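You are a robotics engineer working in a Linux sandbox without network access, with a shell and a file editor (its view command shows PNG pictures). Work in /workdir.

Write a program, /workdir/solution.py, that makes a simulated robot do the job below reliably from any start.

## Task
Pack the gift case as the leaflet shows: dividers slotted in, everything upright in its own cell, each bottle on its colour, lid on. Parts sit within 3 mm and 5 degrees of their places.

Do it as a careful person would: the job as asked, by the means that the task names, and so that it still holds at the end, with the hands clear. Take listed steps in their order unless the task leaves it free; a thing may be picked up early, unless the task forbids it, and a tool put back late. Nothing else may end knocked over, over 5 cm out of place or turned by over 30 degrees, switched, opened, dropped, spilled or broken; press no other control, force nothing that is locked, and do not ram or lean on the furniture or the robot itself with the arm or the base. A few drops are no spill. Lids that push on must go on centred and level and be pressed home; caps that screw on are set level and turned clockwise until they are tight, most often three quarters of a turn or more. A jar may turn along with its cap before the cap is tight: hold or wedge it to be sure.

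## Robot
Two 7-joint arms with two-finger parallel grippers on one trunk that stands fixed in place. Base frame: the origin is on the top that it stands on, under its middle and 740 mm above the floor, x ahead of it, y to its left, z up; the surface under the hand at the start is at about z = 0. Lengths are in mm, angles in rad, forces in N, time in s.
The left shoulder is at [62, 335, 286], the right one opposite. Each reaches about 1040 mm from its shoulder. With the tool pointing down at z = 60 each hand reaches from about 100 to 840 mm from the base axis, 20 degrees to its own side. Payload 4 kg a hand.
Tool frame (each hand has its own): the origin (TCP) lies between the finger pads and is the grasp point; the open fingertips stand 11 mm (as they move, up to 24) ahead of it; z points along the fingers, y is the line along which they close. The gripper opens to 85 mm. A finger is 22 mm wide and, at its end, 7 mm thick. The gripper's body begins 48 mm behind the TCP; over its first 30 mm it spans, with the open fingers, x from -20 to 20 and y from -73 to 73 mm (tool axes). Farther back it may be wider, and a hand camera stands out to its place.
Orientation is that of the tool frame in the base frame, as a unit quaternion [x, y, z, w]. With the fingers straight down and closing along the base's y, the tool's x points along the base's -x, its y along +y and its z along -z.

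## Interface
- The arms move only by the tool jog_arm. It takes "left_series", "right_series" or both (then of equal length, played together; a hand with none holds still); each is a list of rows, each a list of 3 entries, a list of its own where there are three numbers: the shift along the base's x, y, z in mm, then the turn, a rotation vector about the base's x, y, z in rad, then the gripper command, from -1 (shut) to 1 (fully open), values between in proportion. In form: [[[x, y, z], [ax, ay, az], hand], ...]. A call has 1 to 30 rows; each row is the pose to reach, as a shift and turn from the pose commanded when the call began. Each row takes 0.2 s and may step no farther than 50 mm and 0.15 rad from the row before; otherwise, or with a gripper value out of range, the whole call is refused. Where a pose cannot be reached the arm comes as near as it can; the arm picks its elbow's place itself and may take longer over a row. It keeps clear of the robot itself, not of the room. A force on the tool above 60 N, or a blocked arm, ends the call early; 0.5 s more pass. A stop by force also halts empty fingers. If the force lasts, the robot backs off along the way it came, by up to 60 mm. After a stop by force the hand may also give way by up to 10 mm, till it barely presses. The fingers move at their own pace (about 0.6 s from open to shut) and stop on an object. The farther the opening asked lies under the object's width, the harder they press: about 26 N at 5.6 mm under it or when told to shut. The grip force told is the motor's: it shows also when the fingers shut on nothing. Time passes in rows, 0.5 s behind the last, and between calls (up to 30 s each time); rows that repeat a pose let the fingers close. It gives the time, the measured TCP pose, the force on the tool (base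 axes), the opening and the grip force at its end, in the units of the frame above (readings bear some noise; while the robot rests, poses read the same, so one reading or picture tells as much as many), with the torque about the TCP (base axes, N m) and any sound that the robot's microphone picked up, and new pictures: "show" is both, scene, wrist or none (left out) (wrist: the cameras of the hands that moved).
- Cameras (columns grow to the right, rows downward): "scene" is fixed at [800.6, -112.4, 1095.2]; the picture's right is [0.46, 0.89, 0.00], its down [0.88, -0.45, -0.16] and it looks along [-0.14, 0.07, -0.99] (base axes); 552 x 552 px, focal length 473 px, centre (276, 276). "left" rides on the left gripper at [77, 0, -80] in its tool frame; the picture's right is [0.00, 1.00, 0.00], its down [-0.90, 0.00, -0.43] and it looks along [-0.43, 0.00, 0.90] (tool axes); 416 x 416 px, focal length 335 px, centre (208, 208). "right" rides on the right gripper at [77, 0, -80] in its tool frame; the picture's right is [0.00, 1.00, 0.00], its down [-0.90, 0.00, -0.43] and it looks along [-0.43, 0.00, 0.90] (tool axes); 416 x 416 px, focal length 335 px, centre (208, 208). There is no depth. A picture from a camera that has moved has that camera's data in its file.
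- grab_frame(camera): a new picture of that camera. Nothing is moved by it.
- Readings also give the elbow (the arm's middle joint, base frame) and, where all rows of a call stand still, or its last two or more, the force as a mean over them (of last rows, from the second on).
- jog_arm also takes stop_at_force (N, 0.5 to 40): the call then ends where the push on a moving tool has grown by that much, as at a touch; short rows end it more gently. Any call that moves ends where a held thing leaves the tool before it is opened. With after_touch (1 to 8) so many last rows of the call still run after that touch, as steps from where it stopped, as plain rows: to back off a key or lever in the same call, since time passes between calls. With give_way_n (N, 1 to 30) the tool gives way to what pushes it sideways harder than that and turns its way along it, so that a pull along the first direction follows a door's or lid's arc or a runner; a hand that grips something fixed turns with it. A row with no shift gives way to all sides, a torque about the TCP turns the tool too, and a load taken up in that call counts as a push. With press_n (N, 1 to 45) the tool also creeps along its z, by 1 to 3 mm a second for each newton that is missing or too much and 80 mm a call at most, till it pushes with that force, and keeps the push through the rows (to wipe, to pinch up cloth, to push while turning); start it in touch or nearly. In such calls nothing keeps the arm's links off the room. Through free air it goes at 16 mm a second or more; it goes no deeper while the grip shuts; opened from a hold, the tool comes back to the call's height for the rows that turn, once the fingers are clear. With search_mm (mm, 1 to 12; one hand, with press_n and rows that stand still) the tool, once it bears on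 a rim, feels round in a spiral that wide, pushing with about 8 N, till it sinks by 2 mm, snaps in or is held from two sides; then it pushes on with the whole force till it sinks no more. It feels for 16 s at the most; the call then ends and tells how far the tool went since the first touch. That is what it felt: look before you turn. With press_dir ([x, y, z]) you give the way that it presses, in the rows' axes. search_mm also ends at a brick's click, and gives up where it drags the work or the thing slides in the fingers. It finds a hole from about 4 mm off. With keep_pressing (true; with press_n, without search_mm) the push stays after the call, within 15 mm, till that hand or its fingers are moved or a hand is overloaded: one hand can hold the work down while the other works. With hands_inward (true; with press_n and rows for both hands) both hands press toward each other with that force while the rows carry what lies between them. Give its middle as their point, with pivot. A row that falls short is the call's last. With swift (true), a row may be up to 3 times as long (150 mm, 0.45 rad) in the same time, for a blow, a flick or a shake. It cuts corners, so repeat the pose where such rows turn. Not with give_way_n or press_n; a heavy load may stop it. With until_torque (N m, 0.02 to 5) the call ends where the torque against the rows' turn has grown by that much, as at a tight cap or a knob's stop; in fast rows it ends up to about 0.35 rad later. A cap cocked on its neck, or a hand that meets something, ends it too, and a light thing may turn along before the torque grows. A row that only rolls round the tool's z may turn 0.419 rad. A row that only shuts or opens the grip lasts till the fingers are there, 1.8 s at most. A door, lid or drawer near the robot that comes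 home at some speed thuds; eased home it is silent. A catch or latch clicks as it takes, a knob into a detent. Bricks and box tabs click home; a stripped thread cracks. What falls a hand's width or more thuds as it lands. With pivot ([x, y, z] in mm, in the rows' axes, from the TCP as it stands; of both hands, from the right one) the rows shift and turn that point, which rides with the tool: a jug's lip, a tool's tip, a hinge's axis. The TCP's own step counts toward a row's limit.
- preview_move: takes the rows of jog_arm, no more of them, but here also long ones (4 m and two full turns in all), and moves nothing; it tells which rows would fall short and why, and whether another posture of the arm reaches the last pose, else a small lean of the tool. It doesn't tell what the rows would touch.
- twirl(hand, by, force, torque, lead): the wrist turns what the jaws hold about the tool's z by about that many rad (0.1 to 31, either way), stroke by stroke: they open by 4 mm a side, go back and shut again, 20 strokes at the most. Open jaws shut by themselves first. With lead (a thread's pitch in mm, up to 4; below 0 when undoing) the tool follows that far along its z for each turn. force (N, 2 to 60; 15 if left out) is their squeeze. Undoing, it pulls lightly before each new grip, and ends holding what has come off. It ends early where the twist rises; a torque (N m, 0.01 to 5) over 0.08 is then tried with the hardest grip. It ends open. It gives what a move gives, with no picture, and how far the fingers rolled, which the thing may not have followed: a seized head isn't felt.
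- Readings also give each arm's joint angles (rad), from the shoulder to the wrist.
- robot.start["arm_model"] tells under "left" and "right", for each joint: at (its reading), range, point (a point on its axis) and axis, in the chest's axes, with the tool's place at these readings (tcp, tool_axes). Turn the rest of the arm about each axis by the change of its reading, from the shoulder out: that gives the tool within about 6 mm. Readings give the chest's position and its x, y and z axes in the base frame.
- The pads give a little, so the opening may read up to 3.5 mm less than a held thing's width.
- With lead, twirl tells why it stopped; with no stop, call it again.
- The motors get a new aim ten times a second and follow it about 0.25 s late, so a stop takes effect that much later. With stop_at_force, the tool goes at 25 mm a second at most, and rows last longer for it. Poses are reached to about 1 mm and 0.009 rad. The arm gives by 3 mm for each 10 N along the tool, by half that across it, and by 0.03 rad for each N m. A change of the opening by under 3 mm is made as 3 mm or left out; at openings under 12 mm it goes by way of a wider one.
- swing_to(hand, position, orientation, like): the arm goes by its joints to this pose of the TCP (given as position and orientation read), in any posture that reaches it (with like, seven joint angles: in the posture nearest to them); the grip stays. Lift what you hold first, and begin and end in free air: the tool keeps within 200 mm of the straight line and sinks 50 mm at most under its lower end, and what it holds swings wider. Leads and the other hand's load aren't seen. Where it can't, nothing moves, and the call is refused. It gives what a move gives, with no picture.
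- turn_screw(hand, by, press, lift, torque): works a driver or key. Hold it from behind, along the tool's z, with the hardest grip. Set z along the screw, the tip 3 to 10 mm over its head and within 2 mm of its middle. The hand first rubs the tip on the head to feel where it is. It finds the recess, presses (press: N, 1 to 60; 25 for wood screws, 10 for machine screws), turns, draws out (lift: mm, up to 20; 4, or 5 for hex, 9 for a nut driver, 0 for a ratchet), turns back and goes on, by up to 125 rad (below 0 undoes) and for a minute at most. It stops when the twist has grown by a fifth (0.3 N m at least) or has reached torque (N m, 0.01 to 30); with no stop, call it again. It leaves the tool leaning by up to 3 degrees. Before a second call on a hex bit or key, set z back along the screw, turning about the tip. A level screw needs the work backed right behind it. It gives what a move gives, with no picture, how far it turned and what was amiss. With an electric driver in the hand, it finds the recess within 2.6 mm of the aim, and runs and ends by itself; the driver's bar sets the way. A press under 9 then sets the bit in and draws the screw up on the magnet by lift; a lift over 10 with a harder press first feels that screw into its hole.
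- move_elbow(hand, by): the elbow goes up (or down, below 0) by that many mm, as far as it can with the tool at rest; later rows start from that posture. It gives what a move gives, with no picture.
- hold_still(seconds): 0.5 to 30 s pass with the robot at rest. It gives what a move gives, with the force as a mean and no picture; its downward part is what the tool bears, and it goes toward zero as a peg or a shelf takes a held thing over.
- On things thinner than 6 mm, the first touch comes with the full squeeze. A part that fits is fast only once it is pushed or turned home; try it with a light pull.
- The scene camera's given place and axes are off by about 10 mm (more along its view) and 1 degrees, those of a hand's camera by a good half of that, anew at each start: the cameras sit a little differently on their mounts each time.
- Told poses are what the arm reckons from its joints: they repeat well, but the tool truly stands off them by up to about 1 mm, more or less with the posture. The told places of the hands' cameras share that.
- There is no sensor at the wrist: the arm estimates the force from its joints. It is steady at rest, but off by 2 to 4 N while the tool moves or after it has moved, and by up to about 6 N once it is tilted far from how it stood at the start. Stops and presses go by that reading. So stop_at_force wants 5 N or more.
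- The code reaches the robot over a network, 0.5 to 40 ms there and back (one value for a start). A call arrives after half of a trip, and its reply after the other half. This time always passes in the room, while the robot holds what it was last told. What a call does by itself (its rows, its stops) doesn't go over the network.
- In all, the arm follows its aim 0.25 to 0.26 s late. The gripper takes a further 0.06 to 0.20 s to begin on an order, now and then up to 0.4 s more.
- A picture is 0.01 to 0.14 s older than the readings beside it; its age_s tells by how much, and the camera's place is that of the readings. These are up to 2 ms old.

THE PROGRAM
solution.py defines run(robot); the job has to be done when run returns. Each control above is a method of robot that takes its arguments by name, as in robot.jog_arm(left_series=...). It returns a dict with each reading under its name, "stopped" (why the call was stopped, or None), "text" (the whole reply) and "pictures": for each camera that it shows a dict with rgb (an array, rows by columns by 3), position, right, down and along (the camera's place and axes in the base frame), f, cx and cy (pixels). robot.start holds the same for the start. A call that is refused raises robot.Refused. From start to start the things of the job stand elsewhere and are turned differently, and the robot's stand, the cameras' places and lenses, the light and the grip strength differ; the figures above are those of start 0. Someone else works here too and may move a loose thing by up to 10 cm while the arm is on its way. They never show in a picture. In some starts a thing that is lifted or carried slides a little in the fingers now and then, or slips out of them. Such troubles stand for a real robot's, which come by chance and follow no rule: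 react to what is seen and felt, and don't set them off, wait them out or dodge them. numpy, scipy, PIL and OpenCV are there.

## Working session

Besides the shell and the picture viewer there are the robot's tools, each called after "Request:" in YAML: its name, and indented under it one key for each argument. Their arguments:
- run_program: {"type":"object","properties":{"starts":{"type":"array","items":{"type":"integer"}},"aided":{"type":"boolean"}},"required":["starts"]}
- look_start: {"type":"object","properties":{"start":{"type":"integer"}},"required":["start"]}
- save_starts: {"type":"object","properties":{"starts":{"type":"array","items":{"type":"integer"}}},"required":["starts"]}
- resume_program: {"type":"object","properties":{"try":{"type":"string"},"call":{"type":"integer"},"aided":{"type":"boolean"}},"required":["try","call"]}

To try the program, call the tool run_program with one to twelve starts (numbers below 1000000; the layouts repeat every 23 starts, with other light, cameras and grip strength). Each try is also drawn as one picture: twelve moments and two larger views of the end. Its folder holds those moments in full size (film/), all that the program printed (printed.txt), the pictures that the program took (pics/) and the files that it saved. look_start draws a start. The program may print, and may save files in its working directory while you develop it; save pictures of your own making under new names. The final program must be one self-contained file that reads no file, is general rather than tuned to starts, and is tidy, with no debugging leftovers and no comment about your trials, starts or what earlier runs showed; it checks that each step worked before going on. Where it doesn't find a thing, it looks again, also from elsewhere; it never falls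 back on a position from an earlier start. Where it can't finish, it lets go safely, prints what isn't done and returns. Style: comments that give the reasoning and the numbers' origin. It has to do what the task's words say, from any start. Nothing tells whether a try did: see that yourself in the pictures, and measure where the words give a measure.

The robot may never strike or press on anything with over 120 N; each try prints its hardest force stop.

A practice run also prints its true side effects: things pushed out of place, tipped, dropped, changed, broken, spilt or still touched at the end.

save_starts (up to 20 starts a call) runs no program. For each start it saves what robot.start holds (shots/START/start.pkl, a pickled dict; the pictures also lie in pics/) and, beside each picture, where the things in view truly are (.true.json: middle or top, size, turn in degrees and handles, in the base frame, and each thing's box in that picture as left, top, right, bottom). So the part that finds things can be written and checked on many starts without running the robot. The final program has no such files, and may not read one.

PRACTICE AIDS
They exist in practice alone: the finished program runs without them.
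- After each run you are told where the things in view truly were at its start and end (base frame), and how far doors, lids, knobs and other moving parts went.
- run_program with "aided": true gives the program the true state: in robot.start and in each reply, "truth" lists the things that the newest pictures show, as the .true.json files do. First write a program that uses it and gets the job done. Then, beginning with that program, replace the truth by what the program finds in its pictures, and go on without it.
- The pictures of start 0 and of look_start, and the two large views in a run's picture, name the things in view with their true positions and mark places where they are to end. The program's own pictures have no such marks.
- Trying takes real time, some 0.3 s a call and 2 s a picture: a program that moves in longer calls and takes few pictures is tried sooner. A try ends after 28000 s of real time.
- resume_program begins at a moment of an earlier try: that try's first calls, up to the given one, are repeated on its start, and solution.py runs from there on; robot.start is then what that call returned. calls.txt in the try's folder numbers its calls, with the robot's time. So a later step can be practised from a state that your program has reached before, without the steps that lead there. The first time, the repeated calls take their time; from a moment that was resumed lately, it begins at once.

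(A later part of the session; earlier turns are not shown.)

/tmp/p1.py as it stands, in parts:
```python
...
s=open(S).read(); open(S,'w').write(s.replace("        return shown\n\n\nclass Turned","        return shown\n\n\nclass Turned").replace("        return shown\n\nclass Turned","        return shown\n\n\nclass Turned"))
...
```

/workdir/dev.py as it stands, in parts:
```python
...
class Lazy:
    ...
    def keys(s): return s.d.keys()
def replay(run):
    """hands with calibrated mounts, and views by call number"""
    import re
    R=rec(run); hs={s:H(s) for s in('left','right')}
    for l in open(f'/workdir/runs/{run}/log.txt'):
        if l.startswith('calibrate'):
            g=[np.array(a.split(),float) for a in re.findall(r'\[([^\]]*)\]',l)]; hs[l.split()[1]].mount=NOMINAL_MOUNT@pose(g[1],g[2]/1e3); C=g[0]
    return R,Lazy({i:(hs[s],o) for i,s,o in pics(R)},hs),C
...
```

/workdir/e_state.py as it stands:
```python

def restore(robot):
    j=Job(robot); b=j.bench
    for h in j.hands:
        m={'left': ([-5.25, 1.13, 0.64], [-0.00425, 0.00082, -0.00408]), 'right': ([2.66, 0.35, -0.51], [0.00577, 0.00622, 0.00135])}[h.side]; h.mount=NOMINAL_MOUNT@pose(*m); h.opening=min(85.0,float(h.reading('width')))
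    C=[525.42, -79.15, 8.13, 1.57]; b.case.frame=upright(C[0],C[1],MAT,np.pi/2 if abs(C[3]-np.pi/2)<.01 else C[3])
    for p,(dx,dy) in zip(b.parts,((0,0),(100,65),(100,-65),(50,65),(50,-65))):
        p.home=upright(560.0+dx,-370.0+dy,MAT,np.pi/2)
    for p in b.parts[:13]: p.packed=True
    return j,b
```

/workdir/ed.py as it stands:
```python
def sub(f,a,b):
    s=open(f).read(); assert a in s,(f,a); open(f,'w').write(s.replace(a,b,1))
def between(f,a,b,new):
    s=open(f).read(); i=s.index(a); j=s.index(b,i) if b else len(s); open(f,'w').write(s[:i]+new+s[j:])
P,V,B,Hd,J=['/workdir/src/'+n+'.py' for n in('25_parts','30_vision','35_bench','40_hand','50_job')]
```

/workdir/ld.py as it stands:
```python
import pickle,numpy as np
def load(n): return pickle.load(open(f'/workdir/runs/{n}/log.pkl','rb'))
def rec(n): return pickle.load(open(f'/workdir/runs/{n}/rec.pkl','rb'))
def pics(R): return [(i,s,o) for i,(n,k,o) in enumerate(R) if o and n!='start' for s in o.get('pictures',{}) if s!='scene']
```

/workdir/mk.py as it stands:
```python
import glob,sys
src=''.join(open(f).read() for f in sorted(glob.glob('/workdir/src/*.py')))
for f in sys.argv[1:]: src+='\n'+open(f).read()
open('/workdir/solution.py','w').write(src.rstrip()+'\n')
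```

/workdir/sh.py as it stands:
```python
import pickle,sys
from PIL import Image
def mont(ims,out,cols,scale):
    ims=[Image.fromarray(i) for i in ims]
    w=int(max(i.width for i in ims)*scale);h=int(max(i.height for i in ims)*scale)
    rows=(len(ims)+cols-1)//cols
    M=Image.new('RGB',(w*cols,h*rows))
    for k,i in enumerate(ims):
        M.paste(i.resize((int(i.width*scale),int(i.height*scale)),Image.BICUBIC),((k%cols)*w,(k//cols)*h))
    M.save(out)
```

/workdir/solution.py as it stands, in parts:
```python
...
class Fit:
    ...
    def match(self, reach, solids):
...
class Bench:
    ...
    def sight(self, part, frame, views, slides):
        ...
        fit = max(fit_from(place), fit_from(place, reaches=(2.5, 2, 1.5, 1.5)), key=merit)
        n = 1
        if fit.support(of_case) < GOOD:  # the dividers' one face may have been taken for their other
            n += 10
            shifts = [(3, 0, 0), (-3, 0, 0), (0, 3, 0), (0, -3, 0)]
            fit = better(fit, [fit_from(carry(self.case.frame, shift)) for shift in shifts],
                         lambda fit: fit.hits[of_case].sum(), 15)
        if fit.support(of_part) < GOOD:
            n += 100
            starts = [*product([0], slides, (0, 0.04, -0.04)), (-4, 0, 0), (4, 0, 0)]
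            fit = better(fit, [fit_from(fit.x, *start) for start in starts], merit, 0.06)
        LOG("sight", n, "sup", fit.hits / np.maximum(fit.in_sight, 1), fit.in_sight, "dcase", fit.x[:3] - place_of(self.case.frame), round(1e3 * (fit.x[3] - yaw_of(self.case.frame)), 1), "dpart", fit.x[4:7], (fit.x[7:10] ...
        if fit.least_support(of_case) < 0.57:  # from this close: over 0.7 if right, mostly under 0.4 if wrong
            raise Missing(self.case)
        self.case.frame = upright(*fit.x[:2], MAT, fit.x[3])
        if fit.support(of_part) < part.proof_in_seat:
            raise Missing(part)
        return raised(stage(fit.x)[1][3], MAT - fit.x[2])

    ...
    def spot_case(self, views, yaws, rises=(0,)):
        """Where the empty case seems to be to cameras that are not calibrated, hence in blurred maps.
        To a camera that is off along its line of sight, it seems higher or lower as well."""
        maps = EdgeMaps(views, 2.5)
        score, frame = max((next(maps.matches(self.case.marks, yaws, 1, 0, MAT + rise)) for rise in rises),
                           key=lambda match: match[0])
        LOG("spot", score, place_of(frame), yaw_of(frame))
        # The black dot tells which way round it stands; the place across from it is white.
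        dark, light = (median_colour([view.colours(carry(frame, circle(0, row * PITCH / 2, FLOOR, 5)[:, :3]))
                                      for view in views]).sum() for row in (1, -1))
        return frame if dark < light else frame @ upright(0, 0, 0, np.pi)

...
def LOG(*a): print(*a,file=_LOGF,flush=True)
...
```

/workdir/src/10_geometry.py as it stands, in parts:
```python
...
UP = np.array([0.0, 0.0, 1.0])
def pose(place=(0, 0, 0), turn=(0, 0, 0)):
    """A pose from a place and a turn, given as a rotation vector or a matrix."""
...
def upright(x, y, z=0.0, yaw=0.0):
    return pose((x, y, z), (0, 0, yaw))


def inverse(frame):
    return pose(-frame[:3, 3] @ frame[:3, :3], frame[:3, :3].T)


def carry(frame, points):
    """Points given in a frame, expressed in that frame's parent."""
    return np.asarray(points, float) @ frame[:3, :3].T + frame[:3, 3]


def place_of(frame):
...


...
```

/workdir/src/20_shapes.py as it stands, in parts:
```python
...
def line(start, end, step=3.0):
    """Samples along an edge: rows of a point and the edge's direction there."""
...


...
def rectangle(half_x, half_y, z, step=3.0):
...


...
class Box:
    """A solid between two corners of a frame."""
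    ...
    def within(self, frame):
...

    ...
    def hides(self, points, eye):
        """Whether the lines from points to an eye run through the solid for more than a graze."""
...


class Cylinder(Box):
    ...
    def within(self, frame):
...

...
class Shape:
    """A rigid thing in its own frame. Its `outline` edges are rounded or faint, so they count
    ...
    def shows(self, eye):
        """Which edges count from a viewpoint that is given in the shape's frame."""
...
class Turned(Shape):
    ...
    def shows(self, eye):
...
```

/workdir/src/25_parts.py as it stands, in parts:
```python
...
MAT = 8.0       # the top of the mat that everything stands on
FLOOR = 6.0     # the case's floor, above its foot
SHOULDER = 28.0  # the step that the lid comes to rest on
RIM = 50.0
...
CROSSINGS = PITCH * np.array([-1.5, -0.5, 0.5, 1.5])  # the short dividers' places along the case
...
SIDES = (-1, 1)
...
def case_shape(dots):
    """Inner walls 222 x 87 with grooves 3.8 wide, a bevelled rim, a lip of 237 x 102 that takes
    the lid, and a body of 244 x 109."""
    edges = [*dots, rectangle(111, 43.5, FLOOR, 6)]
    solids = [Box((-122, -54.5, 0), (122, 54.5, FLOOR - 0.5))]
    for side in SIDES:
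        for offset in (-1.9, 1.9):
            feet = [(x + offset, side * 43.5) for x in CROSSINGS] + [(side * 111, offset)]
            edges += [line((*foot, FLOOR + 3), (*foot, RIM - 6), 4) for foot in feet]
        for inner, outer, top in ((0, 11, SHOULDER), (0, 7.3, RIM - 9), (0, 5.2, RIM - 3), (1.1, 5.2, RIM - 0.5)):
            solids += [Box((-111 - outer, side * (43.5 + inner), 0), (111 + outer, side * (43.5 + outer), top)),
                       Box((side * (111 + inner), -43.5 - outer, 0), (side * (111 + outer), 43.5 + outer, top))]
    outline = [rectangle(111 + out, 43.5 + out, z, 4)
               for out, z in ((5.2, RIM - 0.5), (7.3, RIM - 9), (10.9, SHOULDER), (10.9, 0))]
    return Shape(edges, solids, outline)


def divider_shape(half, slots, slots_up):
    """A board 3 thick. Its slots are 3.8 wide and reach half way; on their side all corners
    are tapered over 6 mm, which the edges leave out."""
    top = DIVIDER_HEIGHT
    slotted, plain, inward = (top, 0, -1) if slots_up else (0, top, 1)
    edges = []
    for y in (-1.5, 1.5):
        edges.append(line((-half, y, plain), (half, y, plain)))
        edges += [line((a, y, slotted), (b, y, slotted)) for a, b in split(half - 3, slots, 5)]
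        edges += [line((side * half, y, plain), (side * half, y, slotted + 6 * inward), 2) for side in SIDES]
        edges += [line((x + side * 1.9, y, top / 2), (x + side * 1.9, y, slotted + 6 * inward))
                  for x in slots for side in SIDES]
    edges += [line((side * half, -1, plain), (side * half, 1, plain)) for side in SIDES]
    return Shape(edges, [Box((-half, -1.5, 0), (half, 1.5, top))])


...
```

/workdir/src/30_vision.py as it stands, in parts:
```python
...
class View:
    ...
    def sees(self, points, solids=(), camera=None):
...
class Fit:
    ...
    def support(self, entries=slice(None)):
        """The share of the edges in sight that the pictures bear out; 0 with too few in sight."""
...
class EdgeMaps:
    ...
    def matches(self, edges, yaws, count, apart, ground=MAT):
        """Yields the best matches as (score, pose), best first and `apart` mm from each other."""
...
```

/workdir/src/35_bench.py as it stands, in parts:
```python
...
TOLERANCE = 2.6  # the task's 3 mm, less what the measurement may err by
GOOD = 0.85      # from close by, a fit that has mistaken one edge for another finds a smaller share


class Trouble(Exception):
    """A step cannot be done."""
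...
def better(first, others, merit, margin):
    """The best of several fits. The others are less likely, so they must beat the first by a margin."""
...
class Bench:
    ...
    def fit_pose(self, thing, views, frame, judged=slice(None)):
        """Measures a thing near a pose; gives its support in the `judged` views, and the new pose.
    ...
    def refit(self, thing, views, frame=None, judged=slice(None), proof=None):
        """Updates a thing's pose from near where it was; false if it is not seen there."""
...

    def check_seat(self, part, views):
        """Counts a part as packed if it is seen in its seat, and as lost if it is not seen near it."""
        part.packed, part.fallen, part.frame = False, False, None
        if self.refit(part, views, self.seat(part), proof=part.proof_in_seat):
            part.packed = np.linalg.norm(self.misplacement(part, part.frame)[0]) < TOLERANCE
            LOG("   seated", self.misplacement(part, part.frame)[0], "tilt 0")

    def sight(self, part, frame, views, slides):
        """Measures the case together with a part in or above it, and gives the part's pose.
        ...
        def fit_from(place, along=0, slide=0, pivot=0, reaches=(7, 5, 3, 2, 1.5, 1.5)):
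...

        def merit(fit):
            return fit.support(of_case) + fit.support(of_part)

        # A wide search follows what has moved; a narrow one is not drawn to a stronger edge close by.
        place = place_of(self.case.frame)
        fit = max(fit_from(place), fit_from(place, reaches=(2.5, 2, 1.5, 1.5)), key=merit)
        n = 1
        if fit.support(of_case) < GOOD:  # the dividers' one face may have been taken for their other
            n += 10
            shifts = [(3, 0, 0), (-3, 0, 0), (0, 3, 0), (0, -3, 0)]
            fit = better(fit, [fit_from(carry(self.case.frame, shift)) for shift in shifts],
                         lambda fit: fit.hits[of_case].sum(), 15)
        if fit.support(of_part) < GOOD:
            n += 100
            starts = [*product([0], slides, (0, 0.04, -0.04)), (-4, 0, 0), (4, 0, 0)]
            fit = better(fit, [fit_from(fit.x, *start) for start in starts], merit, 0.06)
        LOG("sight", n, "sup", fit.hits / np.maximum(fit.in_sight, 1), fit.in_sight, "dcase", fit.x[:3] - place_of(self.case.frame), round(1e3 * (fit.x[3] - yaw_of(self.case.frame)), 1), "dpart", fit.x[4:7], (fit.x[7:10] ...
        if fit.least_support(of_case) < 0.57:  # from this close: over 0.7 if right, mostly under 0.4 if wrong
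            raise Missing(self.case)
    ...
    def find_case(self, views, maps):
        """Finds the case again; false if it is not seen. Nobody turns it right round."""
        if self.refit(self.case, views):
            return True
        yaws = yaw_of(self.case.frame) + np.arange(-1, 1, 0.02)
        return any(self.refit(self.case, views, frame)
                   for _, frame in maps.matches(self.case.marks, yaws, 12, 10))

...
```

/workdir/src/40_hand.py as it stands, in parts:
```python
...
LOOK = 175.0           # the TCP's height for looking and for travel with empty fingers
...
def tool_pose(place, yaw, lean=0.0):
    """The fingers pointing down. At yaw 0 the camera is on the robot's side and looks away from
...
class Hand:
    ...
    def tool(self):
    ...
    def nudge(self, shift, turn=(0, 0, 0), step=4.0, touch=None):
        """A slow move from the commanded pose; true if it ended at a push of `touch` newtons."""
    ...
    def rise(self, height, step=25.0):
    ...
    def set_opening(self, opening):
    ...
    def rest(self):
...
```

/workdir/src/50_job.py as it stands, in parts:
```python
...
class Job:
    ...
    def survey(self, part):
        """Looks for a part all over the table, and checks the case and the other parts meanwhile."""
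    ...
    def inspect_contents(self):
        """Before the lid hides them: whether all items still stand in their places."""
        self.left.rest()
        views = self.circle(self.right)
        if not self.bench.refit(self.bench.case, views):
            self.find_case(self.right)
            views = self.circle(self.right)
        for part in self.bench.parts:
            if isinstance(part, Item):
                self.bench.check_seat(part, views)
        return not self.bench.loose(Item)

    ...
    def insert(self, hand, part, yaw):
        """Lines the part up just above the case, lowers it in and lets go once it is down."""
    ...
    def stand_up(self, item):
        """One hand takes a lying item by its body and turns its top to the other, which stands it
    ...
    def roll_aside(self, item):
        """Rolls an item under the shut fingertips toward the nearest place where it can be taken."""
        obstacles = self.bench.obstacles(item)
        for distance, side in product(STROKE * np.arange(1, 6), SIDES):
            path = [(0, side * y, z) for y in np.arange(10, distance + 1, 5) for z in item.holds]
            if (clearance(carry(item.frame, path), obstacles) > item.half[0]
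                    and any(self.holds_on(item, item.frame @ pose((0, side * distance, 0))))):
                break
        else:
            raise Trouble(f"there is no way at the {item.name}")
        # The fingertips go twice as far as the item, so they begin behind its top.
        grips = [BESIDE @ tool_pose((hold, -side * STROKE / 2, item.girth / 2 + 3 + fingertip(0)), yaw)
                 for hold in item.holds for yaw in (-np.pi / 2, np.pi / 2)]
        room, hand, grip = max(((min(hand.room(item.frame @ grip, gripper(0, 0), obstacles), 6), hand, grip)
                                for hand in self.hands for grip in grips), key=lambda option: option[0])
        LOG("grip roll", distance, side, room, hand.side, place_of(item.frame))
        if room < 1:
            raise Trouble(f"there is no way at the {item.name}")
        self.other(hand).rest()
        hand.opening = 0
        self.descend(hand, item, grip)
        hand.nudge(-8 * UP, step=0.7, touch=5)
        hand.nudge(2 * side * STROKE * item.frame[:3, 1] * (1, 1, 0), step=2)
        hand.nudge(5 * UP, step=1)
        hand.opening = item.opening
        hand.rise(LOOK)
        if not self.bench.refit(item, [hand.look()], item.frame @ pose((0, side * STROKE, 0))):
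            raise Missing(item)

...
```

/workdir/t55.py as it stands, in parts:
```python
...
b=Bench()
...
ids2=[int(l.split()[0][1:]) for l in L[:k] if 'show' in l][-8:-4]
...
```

View /workdir/v/a.png

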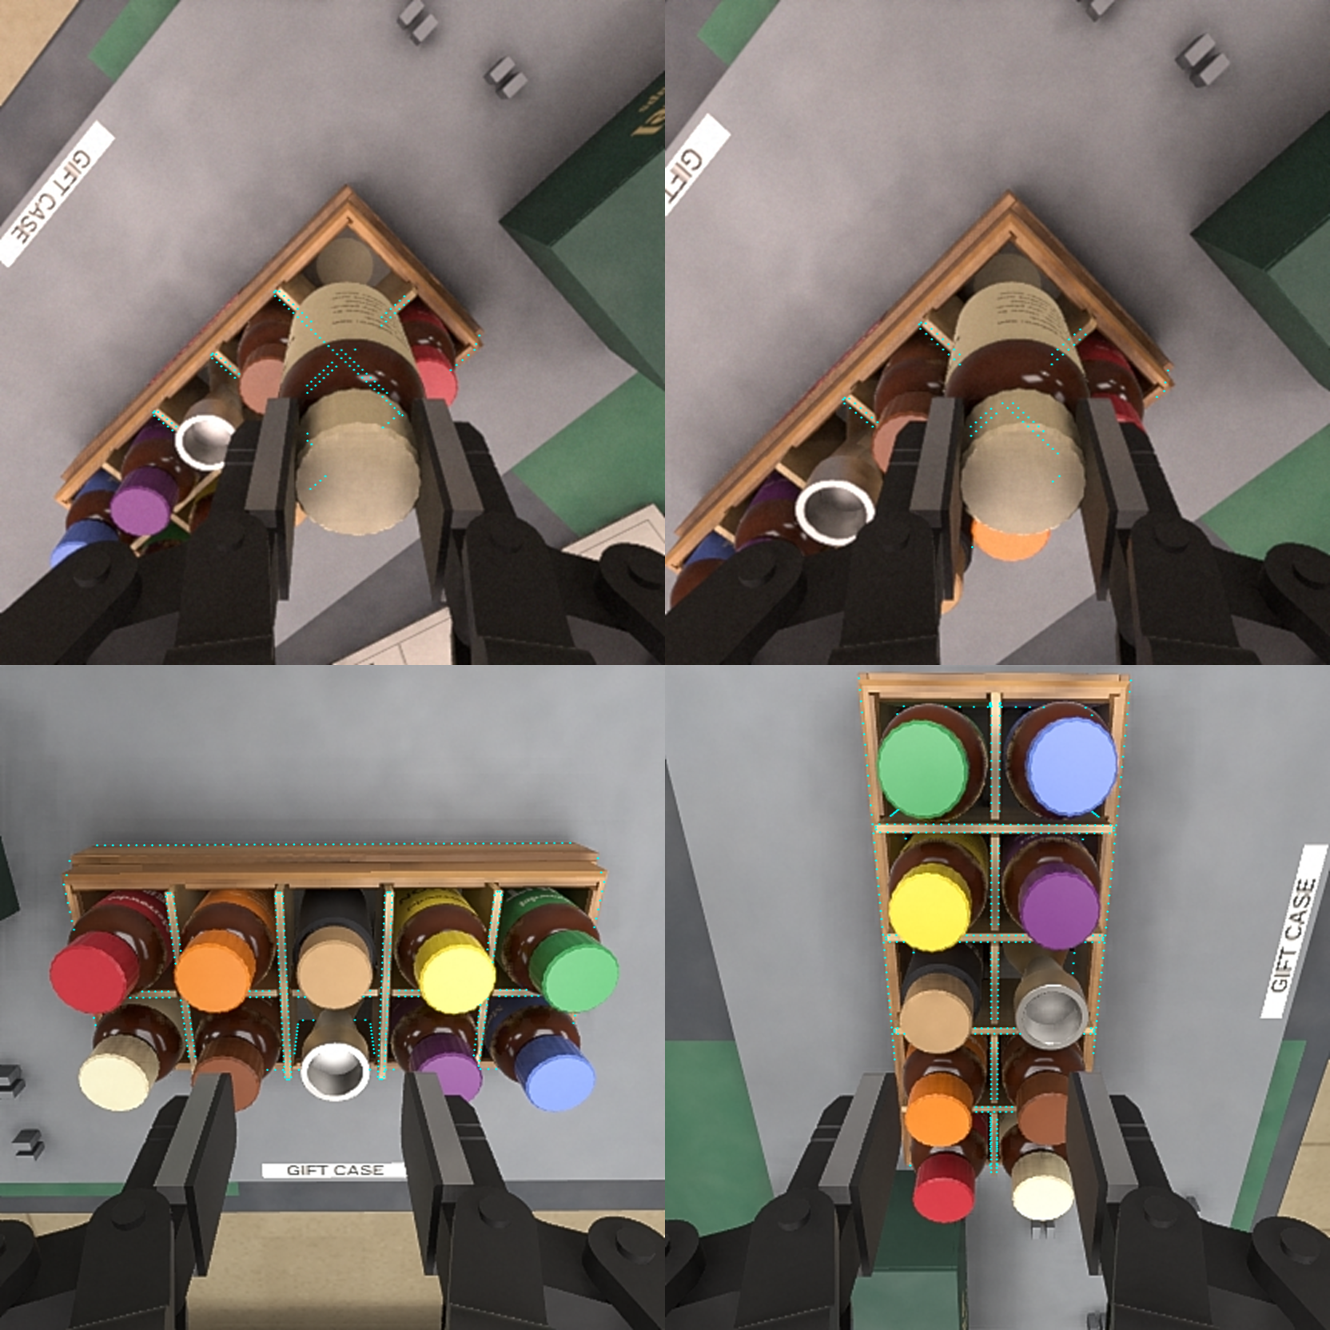

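```bash
cd /workdir; cat >> t55.py <<'E'
v=V2[ids2[0]]; sh=b.case.empty; eye=carry(inverse(b.case.frame),place_of(v.camera)); print('eye',eye)
E=sh.edges; show=sh.shows(eye); W=carry(b.case.frame,E[:,:3]); inpic=v.sees(W); seen=v.sees(W,[s.within(b.case.frame) for s in sh.solids])
for z in np.unique(E[sh.outline,2]):
    m=sh.outline&(E[:,2]==z); print(z,m.sum(),(m&show).sum(),(m&inpic).sum(),(m&seen).sum(),(m&seen&show).sum())
for name,pt in (('end',(-121.9,-20,28)),('side',(-100,-54.4,28)),('end',(-116.2,-20,49.5)),('side',(-100,-48.7,49.5))):
    p=np.array([pt],float); print(name,pt,[ (s.low,s.high) for s in sh.solids if s.hides(p,eye)[0]],[ (s.low,s.high) for s in sh.solids if s.hides(p,2*p-eye)[0]])
E
python t55.py | tail -10
```

```text
refit case 1 [525.31 -76.36   8.  ] [ 0.64 -0.01 -0.13  0.   -0.    0.  ] 0.73 [371 392] 1536
eye [-133.43  -74.44  304.88]
0.0 176 176 124 0 0
28.0 176 88 115 84 1
41.0 168 84 105 77 1
49.5 164 82 98 98 26
end (-121.9, -20, 28) [] [(array([-122. ,  -54.5,    0. ]), array([122. ,  54.5,   5.5])), (array([-122. ,  -54.5,    0. ]), array([-111. ,   54.5,   28. ]))]
side (-100, -54.4, 28) [] [(array([-122. ,  -54.5,    0. ]), array([122. ,  54.5,   5.5])), (array([-122. ,  -54.5,    0. ]), array([122. , -43.5,  28. ]))]
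end (-116.2, -20, 49.5) [] [(array([-122. ,  -54.5,    0. ]), array([122. ,  54.5,   5.5])), (array([-122. ,  -54.5,    0. ]), array([-111. ,   54.5,   28. ])), (array([-118.3,  -50.8,    0. ]), array([-111. ,   50.8,   41. ])), (array([-116.2,  -48.7,    0. ]), array([-111. ,   48.7,   47. ])), (array([-116.2,  -48.7,    0. ]), array([-112.1,   48.7,   49.5]))]
side (-100, -48.7, 49.5) [] [(array([-122. ,  -54.5,    0. ]), array([122. ,  54.5,   5.5])), (array([-122. ,  -54.5,    0. ]), array([122. , -43.5,  28. ])), (array([-118.3,  -50.8,    0. ]), array([118.3, -43.5,  41. ])), (array([-116.2,  -48.7,    0. ]), array([116.2, -43.5,  47. ])), (array([-116.2,  -48.7,    0. ]), array([116.2, -44.6,  49.5]))]
```

```bash
cd /workdir; cat > /tmp/ed2.py <<'E'
import sys; sys.path.insert(0,'/workdir')
from ed import *
between(P,"    solids = [Box((-122, -54.5, 0), (122, 54.5, FLOOR - 0.5))]","def divider_shape",'''    solids = [Box((-111, -43.5, 0), (111, 43.5, FLOOR - 0.5))]
    steps = [(10.9, SHOULDER), (7.3, RIM - 9), (5.2, RIM - 0.5)]  # the wall's thickness up to each height
    walls = [(0, *steps[0]), (0, *steps[1]), (0, 5.2, RIM - 3), (1.1, *steps[2])]
    for side in SIDES:
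        for offset in (-1.9, 1.9):
            feet = [(x + offset, side * 43.5) for x in CROSSINGS] + [(side * 111, offset)]
            edges += [line((*foot, FLOOR + 3), (*foot, RIM - 6), 4) for foot in feet]
        for inner, outer, top in walls:
            solids += [Box((-111 - outer, side * (43.5 + inner), 0), (111 + outer, side * (43.5 + outer), top)),
                       Box((side * (111 + inner), -43.5 - outer, 0), (side * (111 + outer), 43.5 + outer, top))]
    return Shape(edges, solids, [rectangle(111 + out, 43.5 + out, z, 4) for out, z in [(10.9, 0), *steps]])


''')
sub(B,'''GOOD = 0.85      # from close by, a fit that has mistaken one edge for another finds a smaller share
''','''GOOD = 0.85      # from close by, a fit that has mistaken one edge for another finds a smaller share
# The dividers' one face is easily taken for their other, which shifts the case by their thickness.
MIXUPS = [(3, 0, 0), (-3, 0, 0), (0, 3, 0), (0, -3, 0)]
''')
sub(B,'''        if fit.support(of_case) < GOOD:  # the dividers' one face may have been taken for their other
            n += 10
            shifts = [(3, 0, 0), (-3, 0, 0), (0, 3, 0), (0, -3, 0)]
            fit = better(fit, [fit_from(carry(self.case.frame, shift)) for shift in shifts],''','''        if fit.support(of_case) < GOOD:
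            n += 10
            fit = better(fit, [fit_from(carry(self.case.frame, shift)) for shift in MIXUPS],''')
sub(B,'''    def check_seat(self, part, views):''','''    def refit_case(self, views, frame=None):
        if not self.refit(self.case, views, frame):
            return False
        fits = [self.fit_pose(self.case, views, self.case.frame @ pose(shift)) for shift in [(0, 0, 0), *MIXUPS]]
        self.case.frame = max(fits, key=lambda fit: fit[0])[1]
        return True

    def check_seat(self, part, views):''')
sub(B,"        if self.refit(self.case, views):\n            return True","        if self.refit_case(views):\n            return True")
sub(B,'''        return any(self.refit(self.case, views, frame)
                   for _, frame in maps.matches(self.case.marks, yaws, 12, 10))''','''        return any(self.refit_case(views, frame) for _, frame in maps.matches(self.case.marks, yaws, 12, 10))''')
sub(J,"if not self.bench.refit(self.bench.case, views):","if not self.bench.refit_case(views):")
E
python /tmp/ed2.py; cat >> t55.py <<'E'
b.case.frame=upright(525.3,-82,MAT,np.pi/2); print(b.refit_case(views),place_of(b.case.frame))
b.parts[14].packed=False
for i in ids2[:3]:
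    v=V2[i]
    b.case.frame=upright(525.3,-79.5,MAT,np.pi/2)
    held=pose((-8.5,0,98.5))@inverse(tool_pose((0,0,0),0,0.1))
    held[:3,3]=(-8.5,0,98.5)
    b.sight(b.parts[14],v.tool@held,[v],(0,-4,-8)); print(place_of(b.case.frame))
E
python t55.py | tail -22; cat cap.py | head -40
```

```text
eye [-133.43  -74.44  304.88]
0.0 176 176 124 88 88
28.0 176 88 115 84 1
41.0 168 84 105 77 1
49.5 164 82 98 98 26
end (-121.9, -20, 28) [] [(array([-121.9,  -54.4,    0. ]), array([-111. ,   54.4,   28. ]))]
side (-100, -54.4, 28) [] [(array([-121.9,  -54.4,    0. ]), array([121.9, -43.5,  28. ]))]
end (-116.2, -20, 49.5) [] [(array([-121.9,  -54.4,    0. ]), array([-111. ,   54.4,   28. ])), (array([-118.3,  -50.8,    0. ]), array([-111. ,   50.8,   41. ])), (array([-116.2,  -48.7,    0. ]), array([-111. ,   48.7,   47. ])), (array([-116.2,  -48.7,    0. ]), array([-112.1,   48.7,   49.5]))]
side (-100, -48.7, 49.5) [] [(array([-121.9,  -54.4,    0. ]), array([121.9, -43.5,  28. ])), (array([-118.3,  -50.8,    0. ]), array([118.3, -43.5,  41. ])), (array([-116.2,  -48.7,    0. ]), array([116.2, -43.5,  47. ])), (array([-116.2,  -48.7,    0. ]), array([116.2, -44.6,  49.5]))]
refit case 1 [525.31 -82.51   8.  ] [-0.51 -0.01 -0.13  0.   -0.    0.  ] 0.73 [376 427] 1599
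refit case 1 [525.31 -82.54   8.  ] [-0.03  0.   -0.17  0.   -0.   -0.  ] 0.72 [376 427] 1600
refit case 1 [525.31 -79.42   8.  ] [ 0.09  0.   -0.12  0.   -0.   -0.  ] 0.93 [374 423] 1603
refit case 2 [525.31 -82.54   8.  ] [ 2.98  0.   -0.17  0.   -0.   -0.  ] 0.72 [376 427] 1600
refit case 2 [525.31 -82.53   8.  ] [-0.01 -3.   -0.16  0.   -0.   -0.  ] 0.72 [376 427] 1600
refit case 2 [525.31 -82.53   8.  ] [-0.01  3.   -0.16  0.   -0.   -0.  ] 0.72 [376 427] 1600
True [525.31 -79.42   8.  ]
sight 101 sup [0.95 0.82] [161 110] dcase [-0.4  -1.56  0.28] -2.7 dpart [0.01 0.   0.27] [-4.  5.  0.]
[524.9  -81.06   8.  ]
sight 101 sup [0.95 0.83] [131 110] dcase [-0.58 -1.57  0.17] -0.9 dpart [-0.12 -0.    0.48] [-4.  1.  0.]
[524.72 -81.07   8.  ]
sight 101 sup [0.93 0.88] [120  95] dcase [-0.87 -1.5  -0.08] -0.1 dpart [-1.72 -0.13  2.11] [ -1. -28.  -0.]
[524.43 -81.     8.  ]
"""replay a run's own solution on its recorded replies and store the arguments/results of sight()"""
import sys,pickle,numpy as np,inspect
run=sys.argv[1]
src=open(f'/workdir/runs/{run}/solution.py').read().split('# ---------------- development wrapper')[0]
G={'LOG':lambda *a:None}; exec(src,G)
R=pickle.load(open(f'/workdir/runs/{run}/rec.pkl','rb'))
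class Fake:
    class Refused(Exception): pass
    def __init__(s): s.start=R[0][2]; s.n=0
    def __getattr__(s,name):
        def g(**kw):
            s.n+=1; assert R[s.n][0]==name,(s.n,name)
            o=dict(R[s.n][2]); o['n']=s.n; return o
        return g
vi=G['View'].__init__
def init(s,hand,reply): vi(s,hand,reply); s.n=reply['n']
G['View'].__init__=init
out=[]; B=G['Bench']; sight=B.sight
def state(b): return dict(case=b.case.frame.copy(),parts=[(None if p.frame is None else p.frame.copy(),p.packed) for p in b.parts])
def s2(b,part,frame,views,*a,**k):
    d=dict(run=run,caller=inspect.stack()[1].function,part=b.parts.index(part),name=part.name,frame=frame.copy(),views=[v.n for v in views],state=state(b),res=None,tool=views[0].tool)
    out.append(d); r=sight(b,part,frame,views,*a,**k); d['res']=r; d['case']=b.case.frame.copy(); return r
B.sight=s2
try: G['run'](Fake())
except Exception as e: print(run,'ended',repr(e))
pickle.dump(out,open(f'/workdir/runs/{run}/sights.pkl','wb')); print(run,len(out))
```

```bash
cd /workdir; cat > e15.py <<'E'

def run(robot):
    j,b=restore(robot)
    j.right.set_opening(40); j.right.rise(LOOK)
    ho=j.holds_on
    j.holds_on=lambda item,frame:(o for o in ho(item,frame) if o[2]==0)
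    p=b.parts[13]
    try:
        j.survey(p); j.stand_up(p); print(place_of(p.frame))
    except Trouble as t: print('FAILED',t)
    for h in j.hands: h.rest()
    robot.grab_frame(camera='scene')
E
python mk.py e_state.py e15.py devwrap.py
```

```text
(no output)
```

Request:
resume_program:
  try: "030_start148"
  call: 690

```text
start 148: the program ran to its end; ended at 1669 s after 59 calls; force stops 0; side effects: none; picture: runs/036_start148/film.png
truly, at the start (base frame, mm): long divider middle [560.0, -370.0, 36.0], turned 90.0 degrees; short divider middle [660.0, -435.0, 36.0], turned 90.0 degrees; short divider middle [660.0, -305.0, 36.0], turned 90.0 degrees; short divider middle [610.0, -435.0, 36.0], turned 90.0 degrees; short divider middle [610.0, -305.0, 36.0], turned 90.0 degrees; cherry gift bottle middle [545.0, 170.0, 55.0], turned 100.0 degrees; ginger gift bottle middle [624.0, -88.0, 55.0], turned 109.0 degrees; lemon gift bottle middle [395.0, 192.0, 55.0], turned -116.0 degrees; mint gift bottle middle [606.0, 344.0, 55.0], turned -144.0 degrees; vanilla gift bottle middle [618.0, 234.0, 55.0], turned 107.0 degrees; cinnamon gift bottle middle [569.0, 79.0, 55.0], turned 20.0 degrees; elderberry gift bottle middle [661.0, 166.0, 55.0], turned 174.0 degrees; lavender gift bottle middle [657.0, 86.0, 55.0], turned 12.0 degrees; recipe tube middle [480.0, 311.0, 53.0], turned 47.0 degrees; bar measure middle [682.0, 242.0, 51.0], turned 39.0 degrees; gift case lid middle [450.0, -370.0, 56.0], turned 90.0 degrees
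truly, at the end (base frame, mm): long divider middle [525.0, -80.0, 42.0], turned 90.0 degrees; short divider middle [525.0, -148.0, 42.0], turned 0.0 degrees; short divider middle [525.0, -58.0, 42.0], turned 0.0 degrees; short divider middle [525.0, -103.0, 42.0], turned 0.0 degrees; short divider middle [525.0, -13.0, 42.0], turned 0.0 degrees; cherry gift bottle middle [502.0, -171.0, 61.0], turned -122.0 degrees; ginger gift bottle middle [502.0, -125.0, 61.0], turned 109.0 degrees; lemon gift bottle middle [503.0, -35.0, 61.0], turned -89.0 degrees; mint gift bottle middle [503.0, 10.0, 61.0], turned -99.0 degrees; vanilla gift bottle middle [618.0, 234.0, 55.0], turned 107.0 degrees; cinnamon gift bottle middle [498.0, 78.0, 27.0], turned 95.0 degrees; elderberry gift bottle middle [548.0, -35.0, 61.0], turned 174.0 degrees; lavender gift bottle middle [549.0, 11.0, 61.0], turned -1.0 degrees; recipe tube middle [502.0, -81.0, 59.0], turned 92.0 degrees; bar measure middle [548.0, -80.0, 57.0], turned 23.0 degrees; gift case lid middle [450.0, -370.0, 56.0], turned 90.0 degrees
FAILED the brown bottle is not where it was last seen
```

```bash
cd /workdir; tail -32 runs/036_start148/log.txt | cut -c1-170; python - <<'E'
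from dev import *
R,Vw,C=replay('030_start148'); hs=Vw.hands
R2=rec('036_start148'); V2=Lazy({i:(hs[s],o) for i,s,o in pics(R2)},hs)
ks=list(V2.keys())[-2:]; print(ks)
mont([V2[i].rgb.astype(np.uint8) for i in ks],'v/a.png',2,1.5)
E
```

```text
   cand 0.76 [498.53  74.31  29.2 ] [-1.   -0.08  0.01]
   cand 0.75 [498.47  74.22  28.86] [-1.   -0.08  0.02]
   cand 0.62 [297.64 523.48  30.88] [-0.25 -0.97  0.06]
   cand 0.6 [295.2  520.84  26.78] [-0.28 -0.96 -0.01]
   cand 0.59 [296.05 524.34  26.89] [-0.28 -0.96 -0.01]
   cand 0.58 [302.36 523.53  27.76] [0.4  0.92 0.  ]
   cand 0.57 [300.59 518.25  28.41] [-0.39 -0.92 -0.02]
   cand 0.53 [707.49 -91.92  29.93] [-0.   -1.    0.03]
   cand 0.53 [708.29 -94.19  27.42] [ 0.01 -1.   -0.01]
   cand 0.52 [709.   -96.03  25.16] [ 0.02 -1.   -0.05]
   cand 0.49 [709.4  -85.46  24.09] [ 0.01 -1.   -0.04]
   cand 0.43 [708.01 -88.75  26.65] [-0.09  1.    0.03]
costs [0.46] margin 9
grip roll 30.0 -1 6 left [545.39  78.28  28.83]
  #46 jog l 1643.2 15 [504.2, 67.1, 176.1] F [-1.0, 0.0, 1.4] w 0.0  
  #47 jog l 1644.0 1 [504.1, 67.1, 175.9] F [-1.2, -0.3, 1.3] w 0.0 {'show': 'wrist'} 
refit brown bottle 1 [544.74  77.17  29.47] [-0.65  1.05  0.74  0.01  0.05 -0.  ] 0.89 [87] 87
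  #48 jog l 1648.5 20 [500.9, 66.2, 98.9] F [-1.6, -0.4, 1.9] w 0.0 {'stop_at_force': 6} 
     settle [-0.02 -0.29  0.44] [  0.51 -52.79  -6.65]
  #49 jog l 1649.6 3 [501.1, 65.7, 98.9] F [-2.3, -0.3, -0.8] w 0.0  
     settle [-0.22  0.21  0.44] [ 0.05 -0.45 -6.36]
  #50 jog l 1650.7 3 [501.4, 66.3, 99.0] F [-1.8, -1.5, 0.1] w 0.0  
     settle [-0.52 -0.39  0.34] [ 4.09  3.93 -3.44]
  #51 jog l 1653.8 13 [501.7, 66.5, 74.2] F [-1.8, -0.5, 0.9] w 0.0 {'stop_at_force': 6} 
  #52 jog l 1656.5 12 [502.0, 65.9, 70.2] F [-1.6, -0.9, 2.4] w 0.0 {'stop_at_force': 5} stopped in row 10 (left hand): the force on the tool changed by as much as was as
  #53 jog l 1660.0 15 [499.7, 95.8, 70.3] F [-1.7, -1.4, 0.2] w 0.0  
  #54 jog l 1661.7 6 [499.5, 95.9, 75.1] F [-1.6, -1.3, -0.6] w 0.0  
  #55 jog l 1663.6 7 [499.8, 95.8, 175.3] F [-1.7, -0.9, -0.6] w 39.9  
  #56 jog l 1664.3 1 [499.6, 95.8, 174.8] F [-1.9, -0.7, -0.4] w 39.9 {'show': 'wrist'} 
refit brown bottle 2 [543.49  88.51  30.99] [-1.44  3.59  0.39  0.07 -0.02 -0.  ] 0.32 [87] 87
  #57 jog l 1665.7 4 [499.4, 96.1, 230.7] F [-1.2, -0.6, 0.0] w 39.9  
  #58 jog l 1668.9 13 [450.1, 429.7, 339.3] F [-1.7, -2.0, 1.5] w 39.9  
[47, 56]
```

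View /workdir/v/a.png

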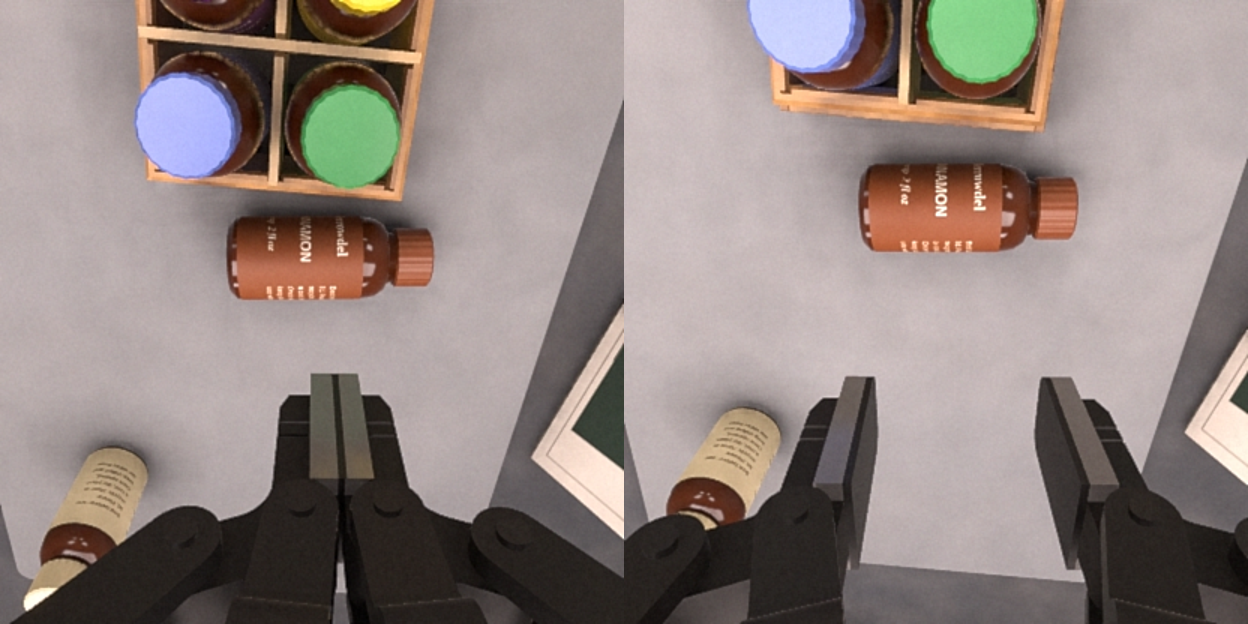

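```bash
cd /workdir; python - <<'E'
from ed import *
sub(J,'''        hand.nudge(-8 * UP, step=0.7, touch=5)
''','''        hand.nudge(-8 * UP, step=0.7, touch=5)
        hand.nudge(-2.5 * UP, step=1)  # the arm gives by that much under 8 N
''')
sub(J,"        hand.nudge(5 * UP, step=1)\n","        hand.nudge(7 * UP, step=1)\n")
E
python mk.py e_state.py e15.py devwrap.py
```

```text
(no output)
```

Request:
resume_program:
  try: "030_start148"
  call: 690

```text
start 148: the program ran to its end; ended at 1749 s after 85 calls; force stops 0; side effects: none; picture: runs/037_start148/film.png
truly, at the start (base frame, mm): long divider middle [560.0, -370.0, 36.0], turned 90.0 degrees; short divider middle [660.0, -435.0, 36.0], turned 90.0 degrees; short divider middle [660.0, -305.0, 36.0], turned 90.0 degrees; short divider middle [610.0, -435.0, 36.0], turned 90.0 degrees; short divider middle [610.0, -305.0, 36.0], turned 90.0 degrees; cherry gift bottle middle [545.0, 170.0, 55.0], turned 100.0 degrees; ginger gift bottle middle [624.0, -88.0, 55.0], turned 109.0 degrees; lemon gift bottle middle [395.0, 192.0, 55.0], turned -116.0 degrees; mint gift bottle middle [606.0, 344.0, 55.0], turned -144.0 degrees; vanilla gift bottle middle [618.0, 234.0, 55.0], turned 107.0 degrees; cinnamon gift bottle middle [569.0, 79.0, 55.0], turned 20.0 degrees; elderberry gift bottle middle [661.0, 166.0, 55.0], turned 174.0 degrees; lavender gift bottle middle [657.0, 86.0, 55.0], turned 12.0 degrees; recipe tube middle [480.0, 311.0, 53.0], turned 47.0 degrees; bar measure middle [682.0, 242.0, 51.0], turned 39.0 degrees; gift case lid middle [450.0, -370.0, 56.0], turned 90.0 degrees
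truly, at the end (base frame, mm): long divider middle [525.0, -80.0, 42.0], turned 90.0 degrees; short divider middle [525.0, -148.0, 42.0], turned 0.0 degrees; short divider middle [525.0, -58.0, 42.0], turned 0.0 degrees; short divider middle [525.0, -103.0, 42.0], turned 0.0 degrees; short divider middle [525.0, -13.0, 42.0], turned 0.0 degrees; cherry gift bottle middle [502.0, -171.0, 61.0], turned -122.0 degrees; ginger gift bottle middle [502.0, -125.0, 61.0], turned 109.0 degrees; lemon gift bottle middle [503.0, -35.0, 61.0], turned -89.0 degrees; mint gift bottle middle [503.0, 10.0, 61.0], turned -99.0 degrees; vanilla gift bottle middle [618.0, 234.0, 55.0], turned 107.0 degrees; cinnamon gift bottle middle [535.0, 101.0, 55.0], turned 169.0 degrees; elderberry gift bottle middle [548.0, -35.0, 61.0], turned 174.0 degrees; lavender gift bottle middle [549.0, 11.0, 61.0], turned -1.0 degrees; recipe tube middle [502.0, -81.0, 59.0], turned 92.0 degrees; bar measure middle [548.0, -80.0, 57.0], turned 23.0 degrees; gift case lid middle [450.0, -370.0, 56.0], turned 90.0 degrees
[535. 105.   8.]
```

```bash
cd /workdir; cp -r src /tmp/src_037; cat > mk.py <<'E'
import glob,sys
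src=''.join(open(f).read() for f in sorted(glob.glob('/workdir/src/*.py')))
if len(sys.argv)==1: src=''.join(l for l in src.splitlines(True) if 'LOG(' not in l)
for f in sys.argv[1:]: src+='\n'+open(f).read()
open('/workdir/solution.py','w').write(src.rstrip()+'\n')
E
python - <<'E'
from ed import *
sub(B,"        n = 1\n",""); sub(B,"            n += 10\n",""); sub(B,"            n += 100\n","")
sub(B,'LOG("sight", n, "sup"','LOG("sight", 0, "sup"')
sub(B,'''        score, frame = max((next(maps.matches(self.case.marks, yaws, 1, 0, MAT + rise)) for rise in rises),
                           key=lambda match: match[0])
        LOG("spot", score, ''','''        _, frame = max((next(maps.matches(self.case.marks, yaws, 1, 0, MAT + rise)) for rise in rises),
                       key=lambda match: match[0])
        LOG("spot", _, ''')
E
python mk.py; awk 'length>115{print FILENAME": "FNR": "length": "$0}' solution.py; python -m pyflakes solution.py 2>&1 | head; wc -l solution.py
```

```text
solution.py: 187: 121:         super().__init__(rings, solids, [moved(upright(0, 0, 0, yaw), meridian) for yaw in np.radians(range(0, 360, 5))])
solution.py: 279: 116:         self.dots = {part: circle(*place_of(part.seat), 15.7) for part in parts if isinstance(part, (Bottle, Tube))}
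solution.py: 289: 117:         return np.vstack([rectangle(114, 46.5, RIM, 2), *[dot for part, dot in self.dots.items() if not part.packed],
solution.py: 375: 116:         marks = [line((0, side * r0, z0), (0, side * r1, z1), 2) for (r0, z0), (r1, z1) in flanks for side in SIDES]
solution.py: 582: 116:         return min([hits / count for hits, count in zip(self.hits[entries], self.in_sight[entries]) if count >= 60],
solution.py: 716: 117:         return [block.within(part.home) for part in self.parts if isinstance(part, Divider) and part.home is not None
solution.py: 788: 117:         doubt = [3, 3, 0.5, 0.02, 1.2, 0.5, 4, 0.003, part.swing, 0.002] + ([0.7] * 3 + [0.004] * 3) * len(views[1:])
solution.py: 850: 126:         for views, shape, reaches in ((around, dots, (10, 8, 5, 3, 2)), (around + others, self.case.empty, (3, 2, 1.5, 1.5))):
solution.py: 908: 120:             frames += [self.fit_pose(part, views, frame @ attitude)[1] for _, frame in maps.matches(marks, yaws, 2, 12)]
solution.py: 950: 123:             if support > 0.7 and all(np.linalg.norm(carry(frame, middle) - carry(other, middle)) > 33 for other in frames):
solution.py: 980: 116:                 points = [(14 * np.cos(angle), 14 * np.sin(angle), z) for angle in angles for z in range(12, 37, 6)]
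solution.py: 1009: 116:     outer = np.interp(back, (0, 6, 38, 45, 58, 94, 120), [*opening / 2 + np.array([7, 12.5, 12.5, 31, 31]), 68, 45])
solution.py: 1047: 120:         return pose(self.reading("position") + self.offset, Rotation.from_quat(self.reading("orientation")).as_matrix())
solution.py: 1380: 130:         neighbours = np.array([place_of(self.bench.seat(other) if other.packed else other.frame)[:2] for other in self.bench.parts
solution.py: 1396: 121:                 tips = carry(at_part, [(x, side * (part.opening / 2 + 12.5), 0) for x in (-11, 0, 11) for side in SIDES])
solution.py: 1612: 124:         for hand, spin, hold, depth, yaw in product(self.hands, (0, -0.2, 0.2, -0.4, 0.4), item.holds, (12, 7), (0, np.pi)):
solution.py: 1617: 119:                 yield hand.stretch(tool) / 100 + 6 * abs(spin) - min(room, 6) - depth / 3 - hold / 10, hand, spin, grip
solution.py: 1707: 126:         ends = [pose((length - 20 + fingertip(part.width), 0, part.height / 2), (0, np.pi / 2, 0)) @ tool_pose((0, 0, 0), yaw)
solution.py: 1709: 125:         grip = min(ends, key=lambda end: sum(abs(left.heading(frame @ end) - np.pi * 0.8) for frame in (part.frame, turned)))
python3.13: No module named pyflakes
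1742 solution.py
```

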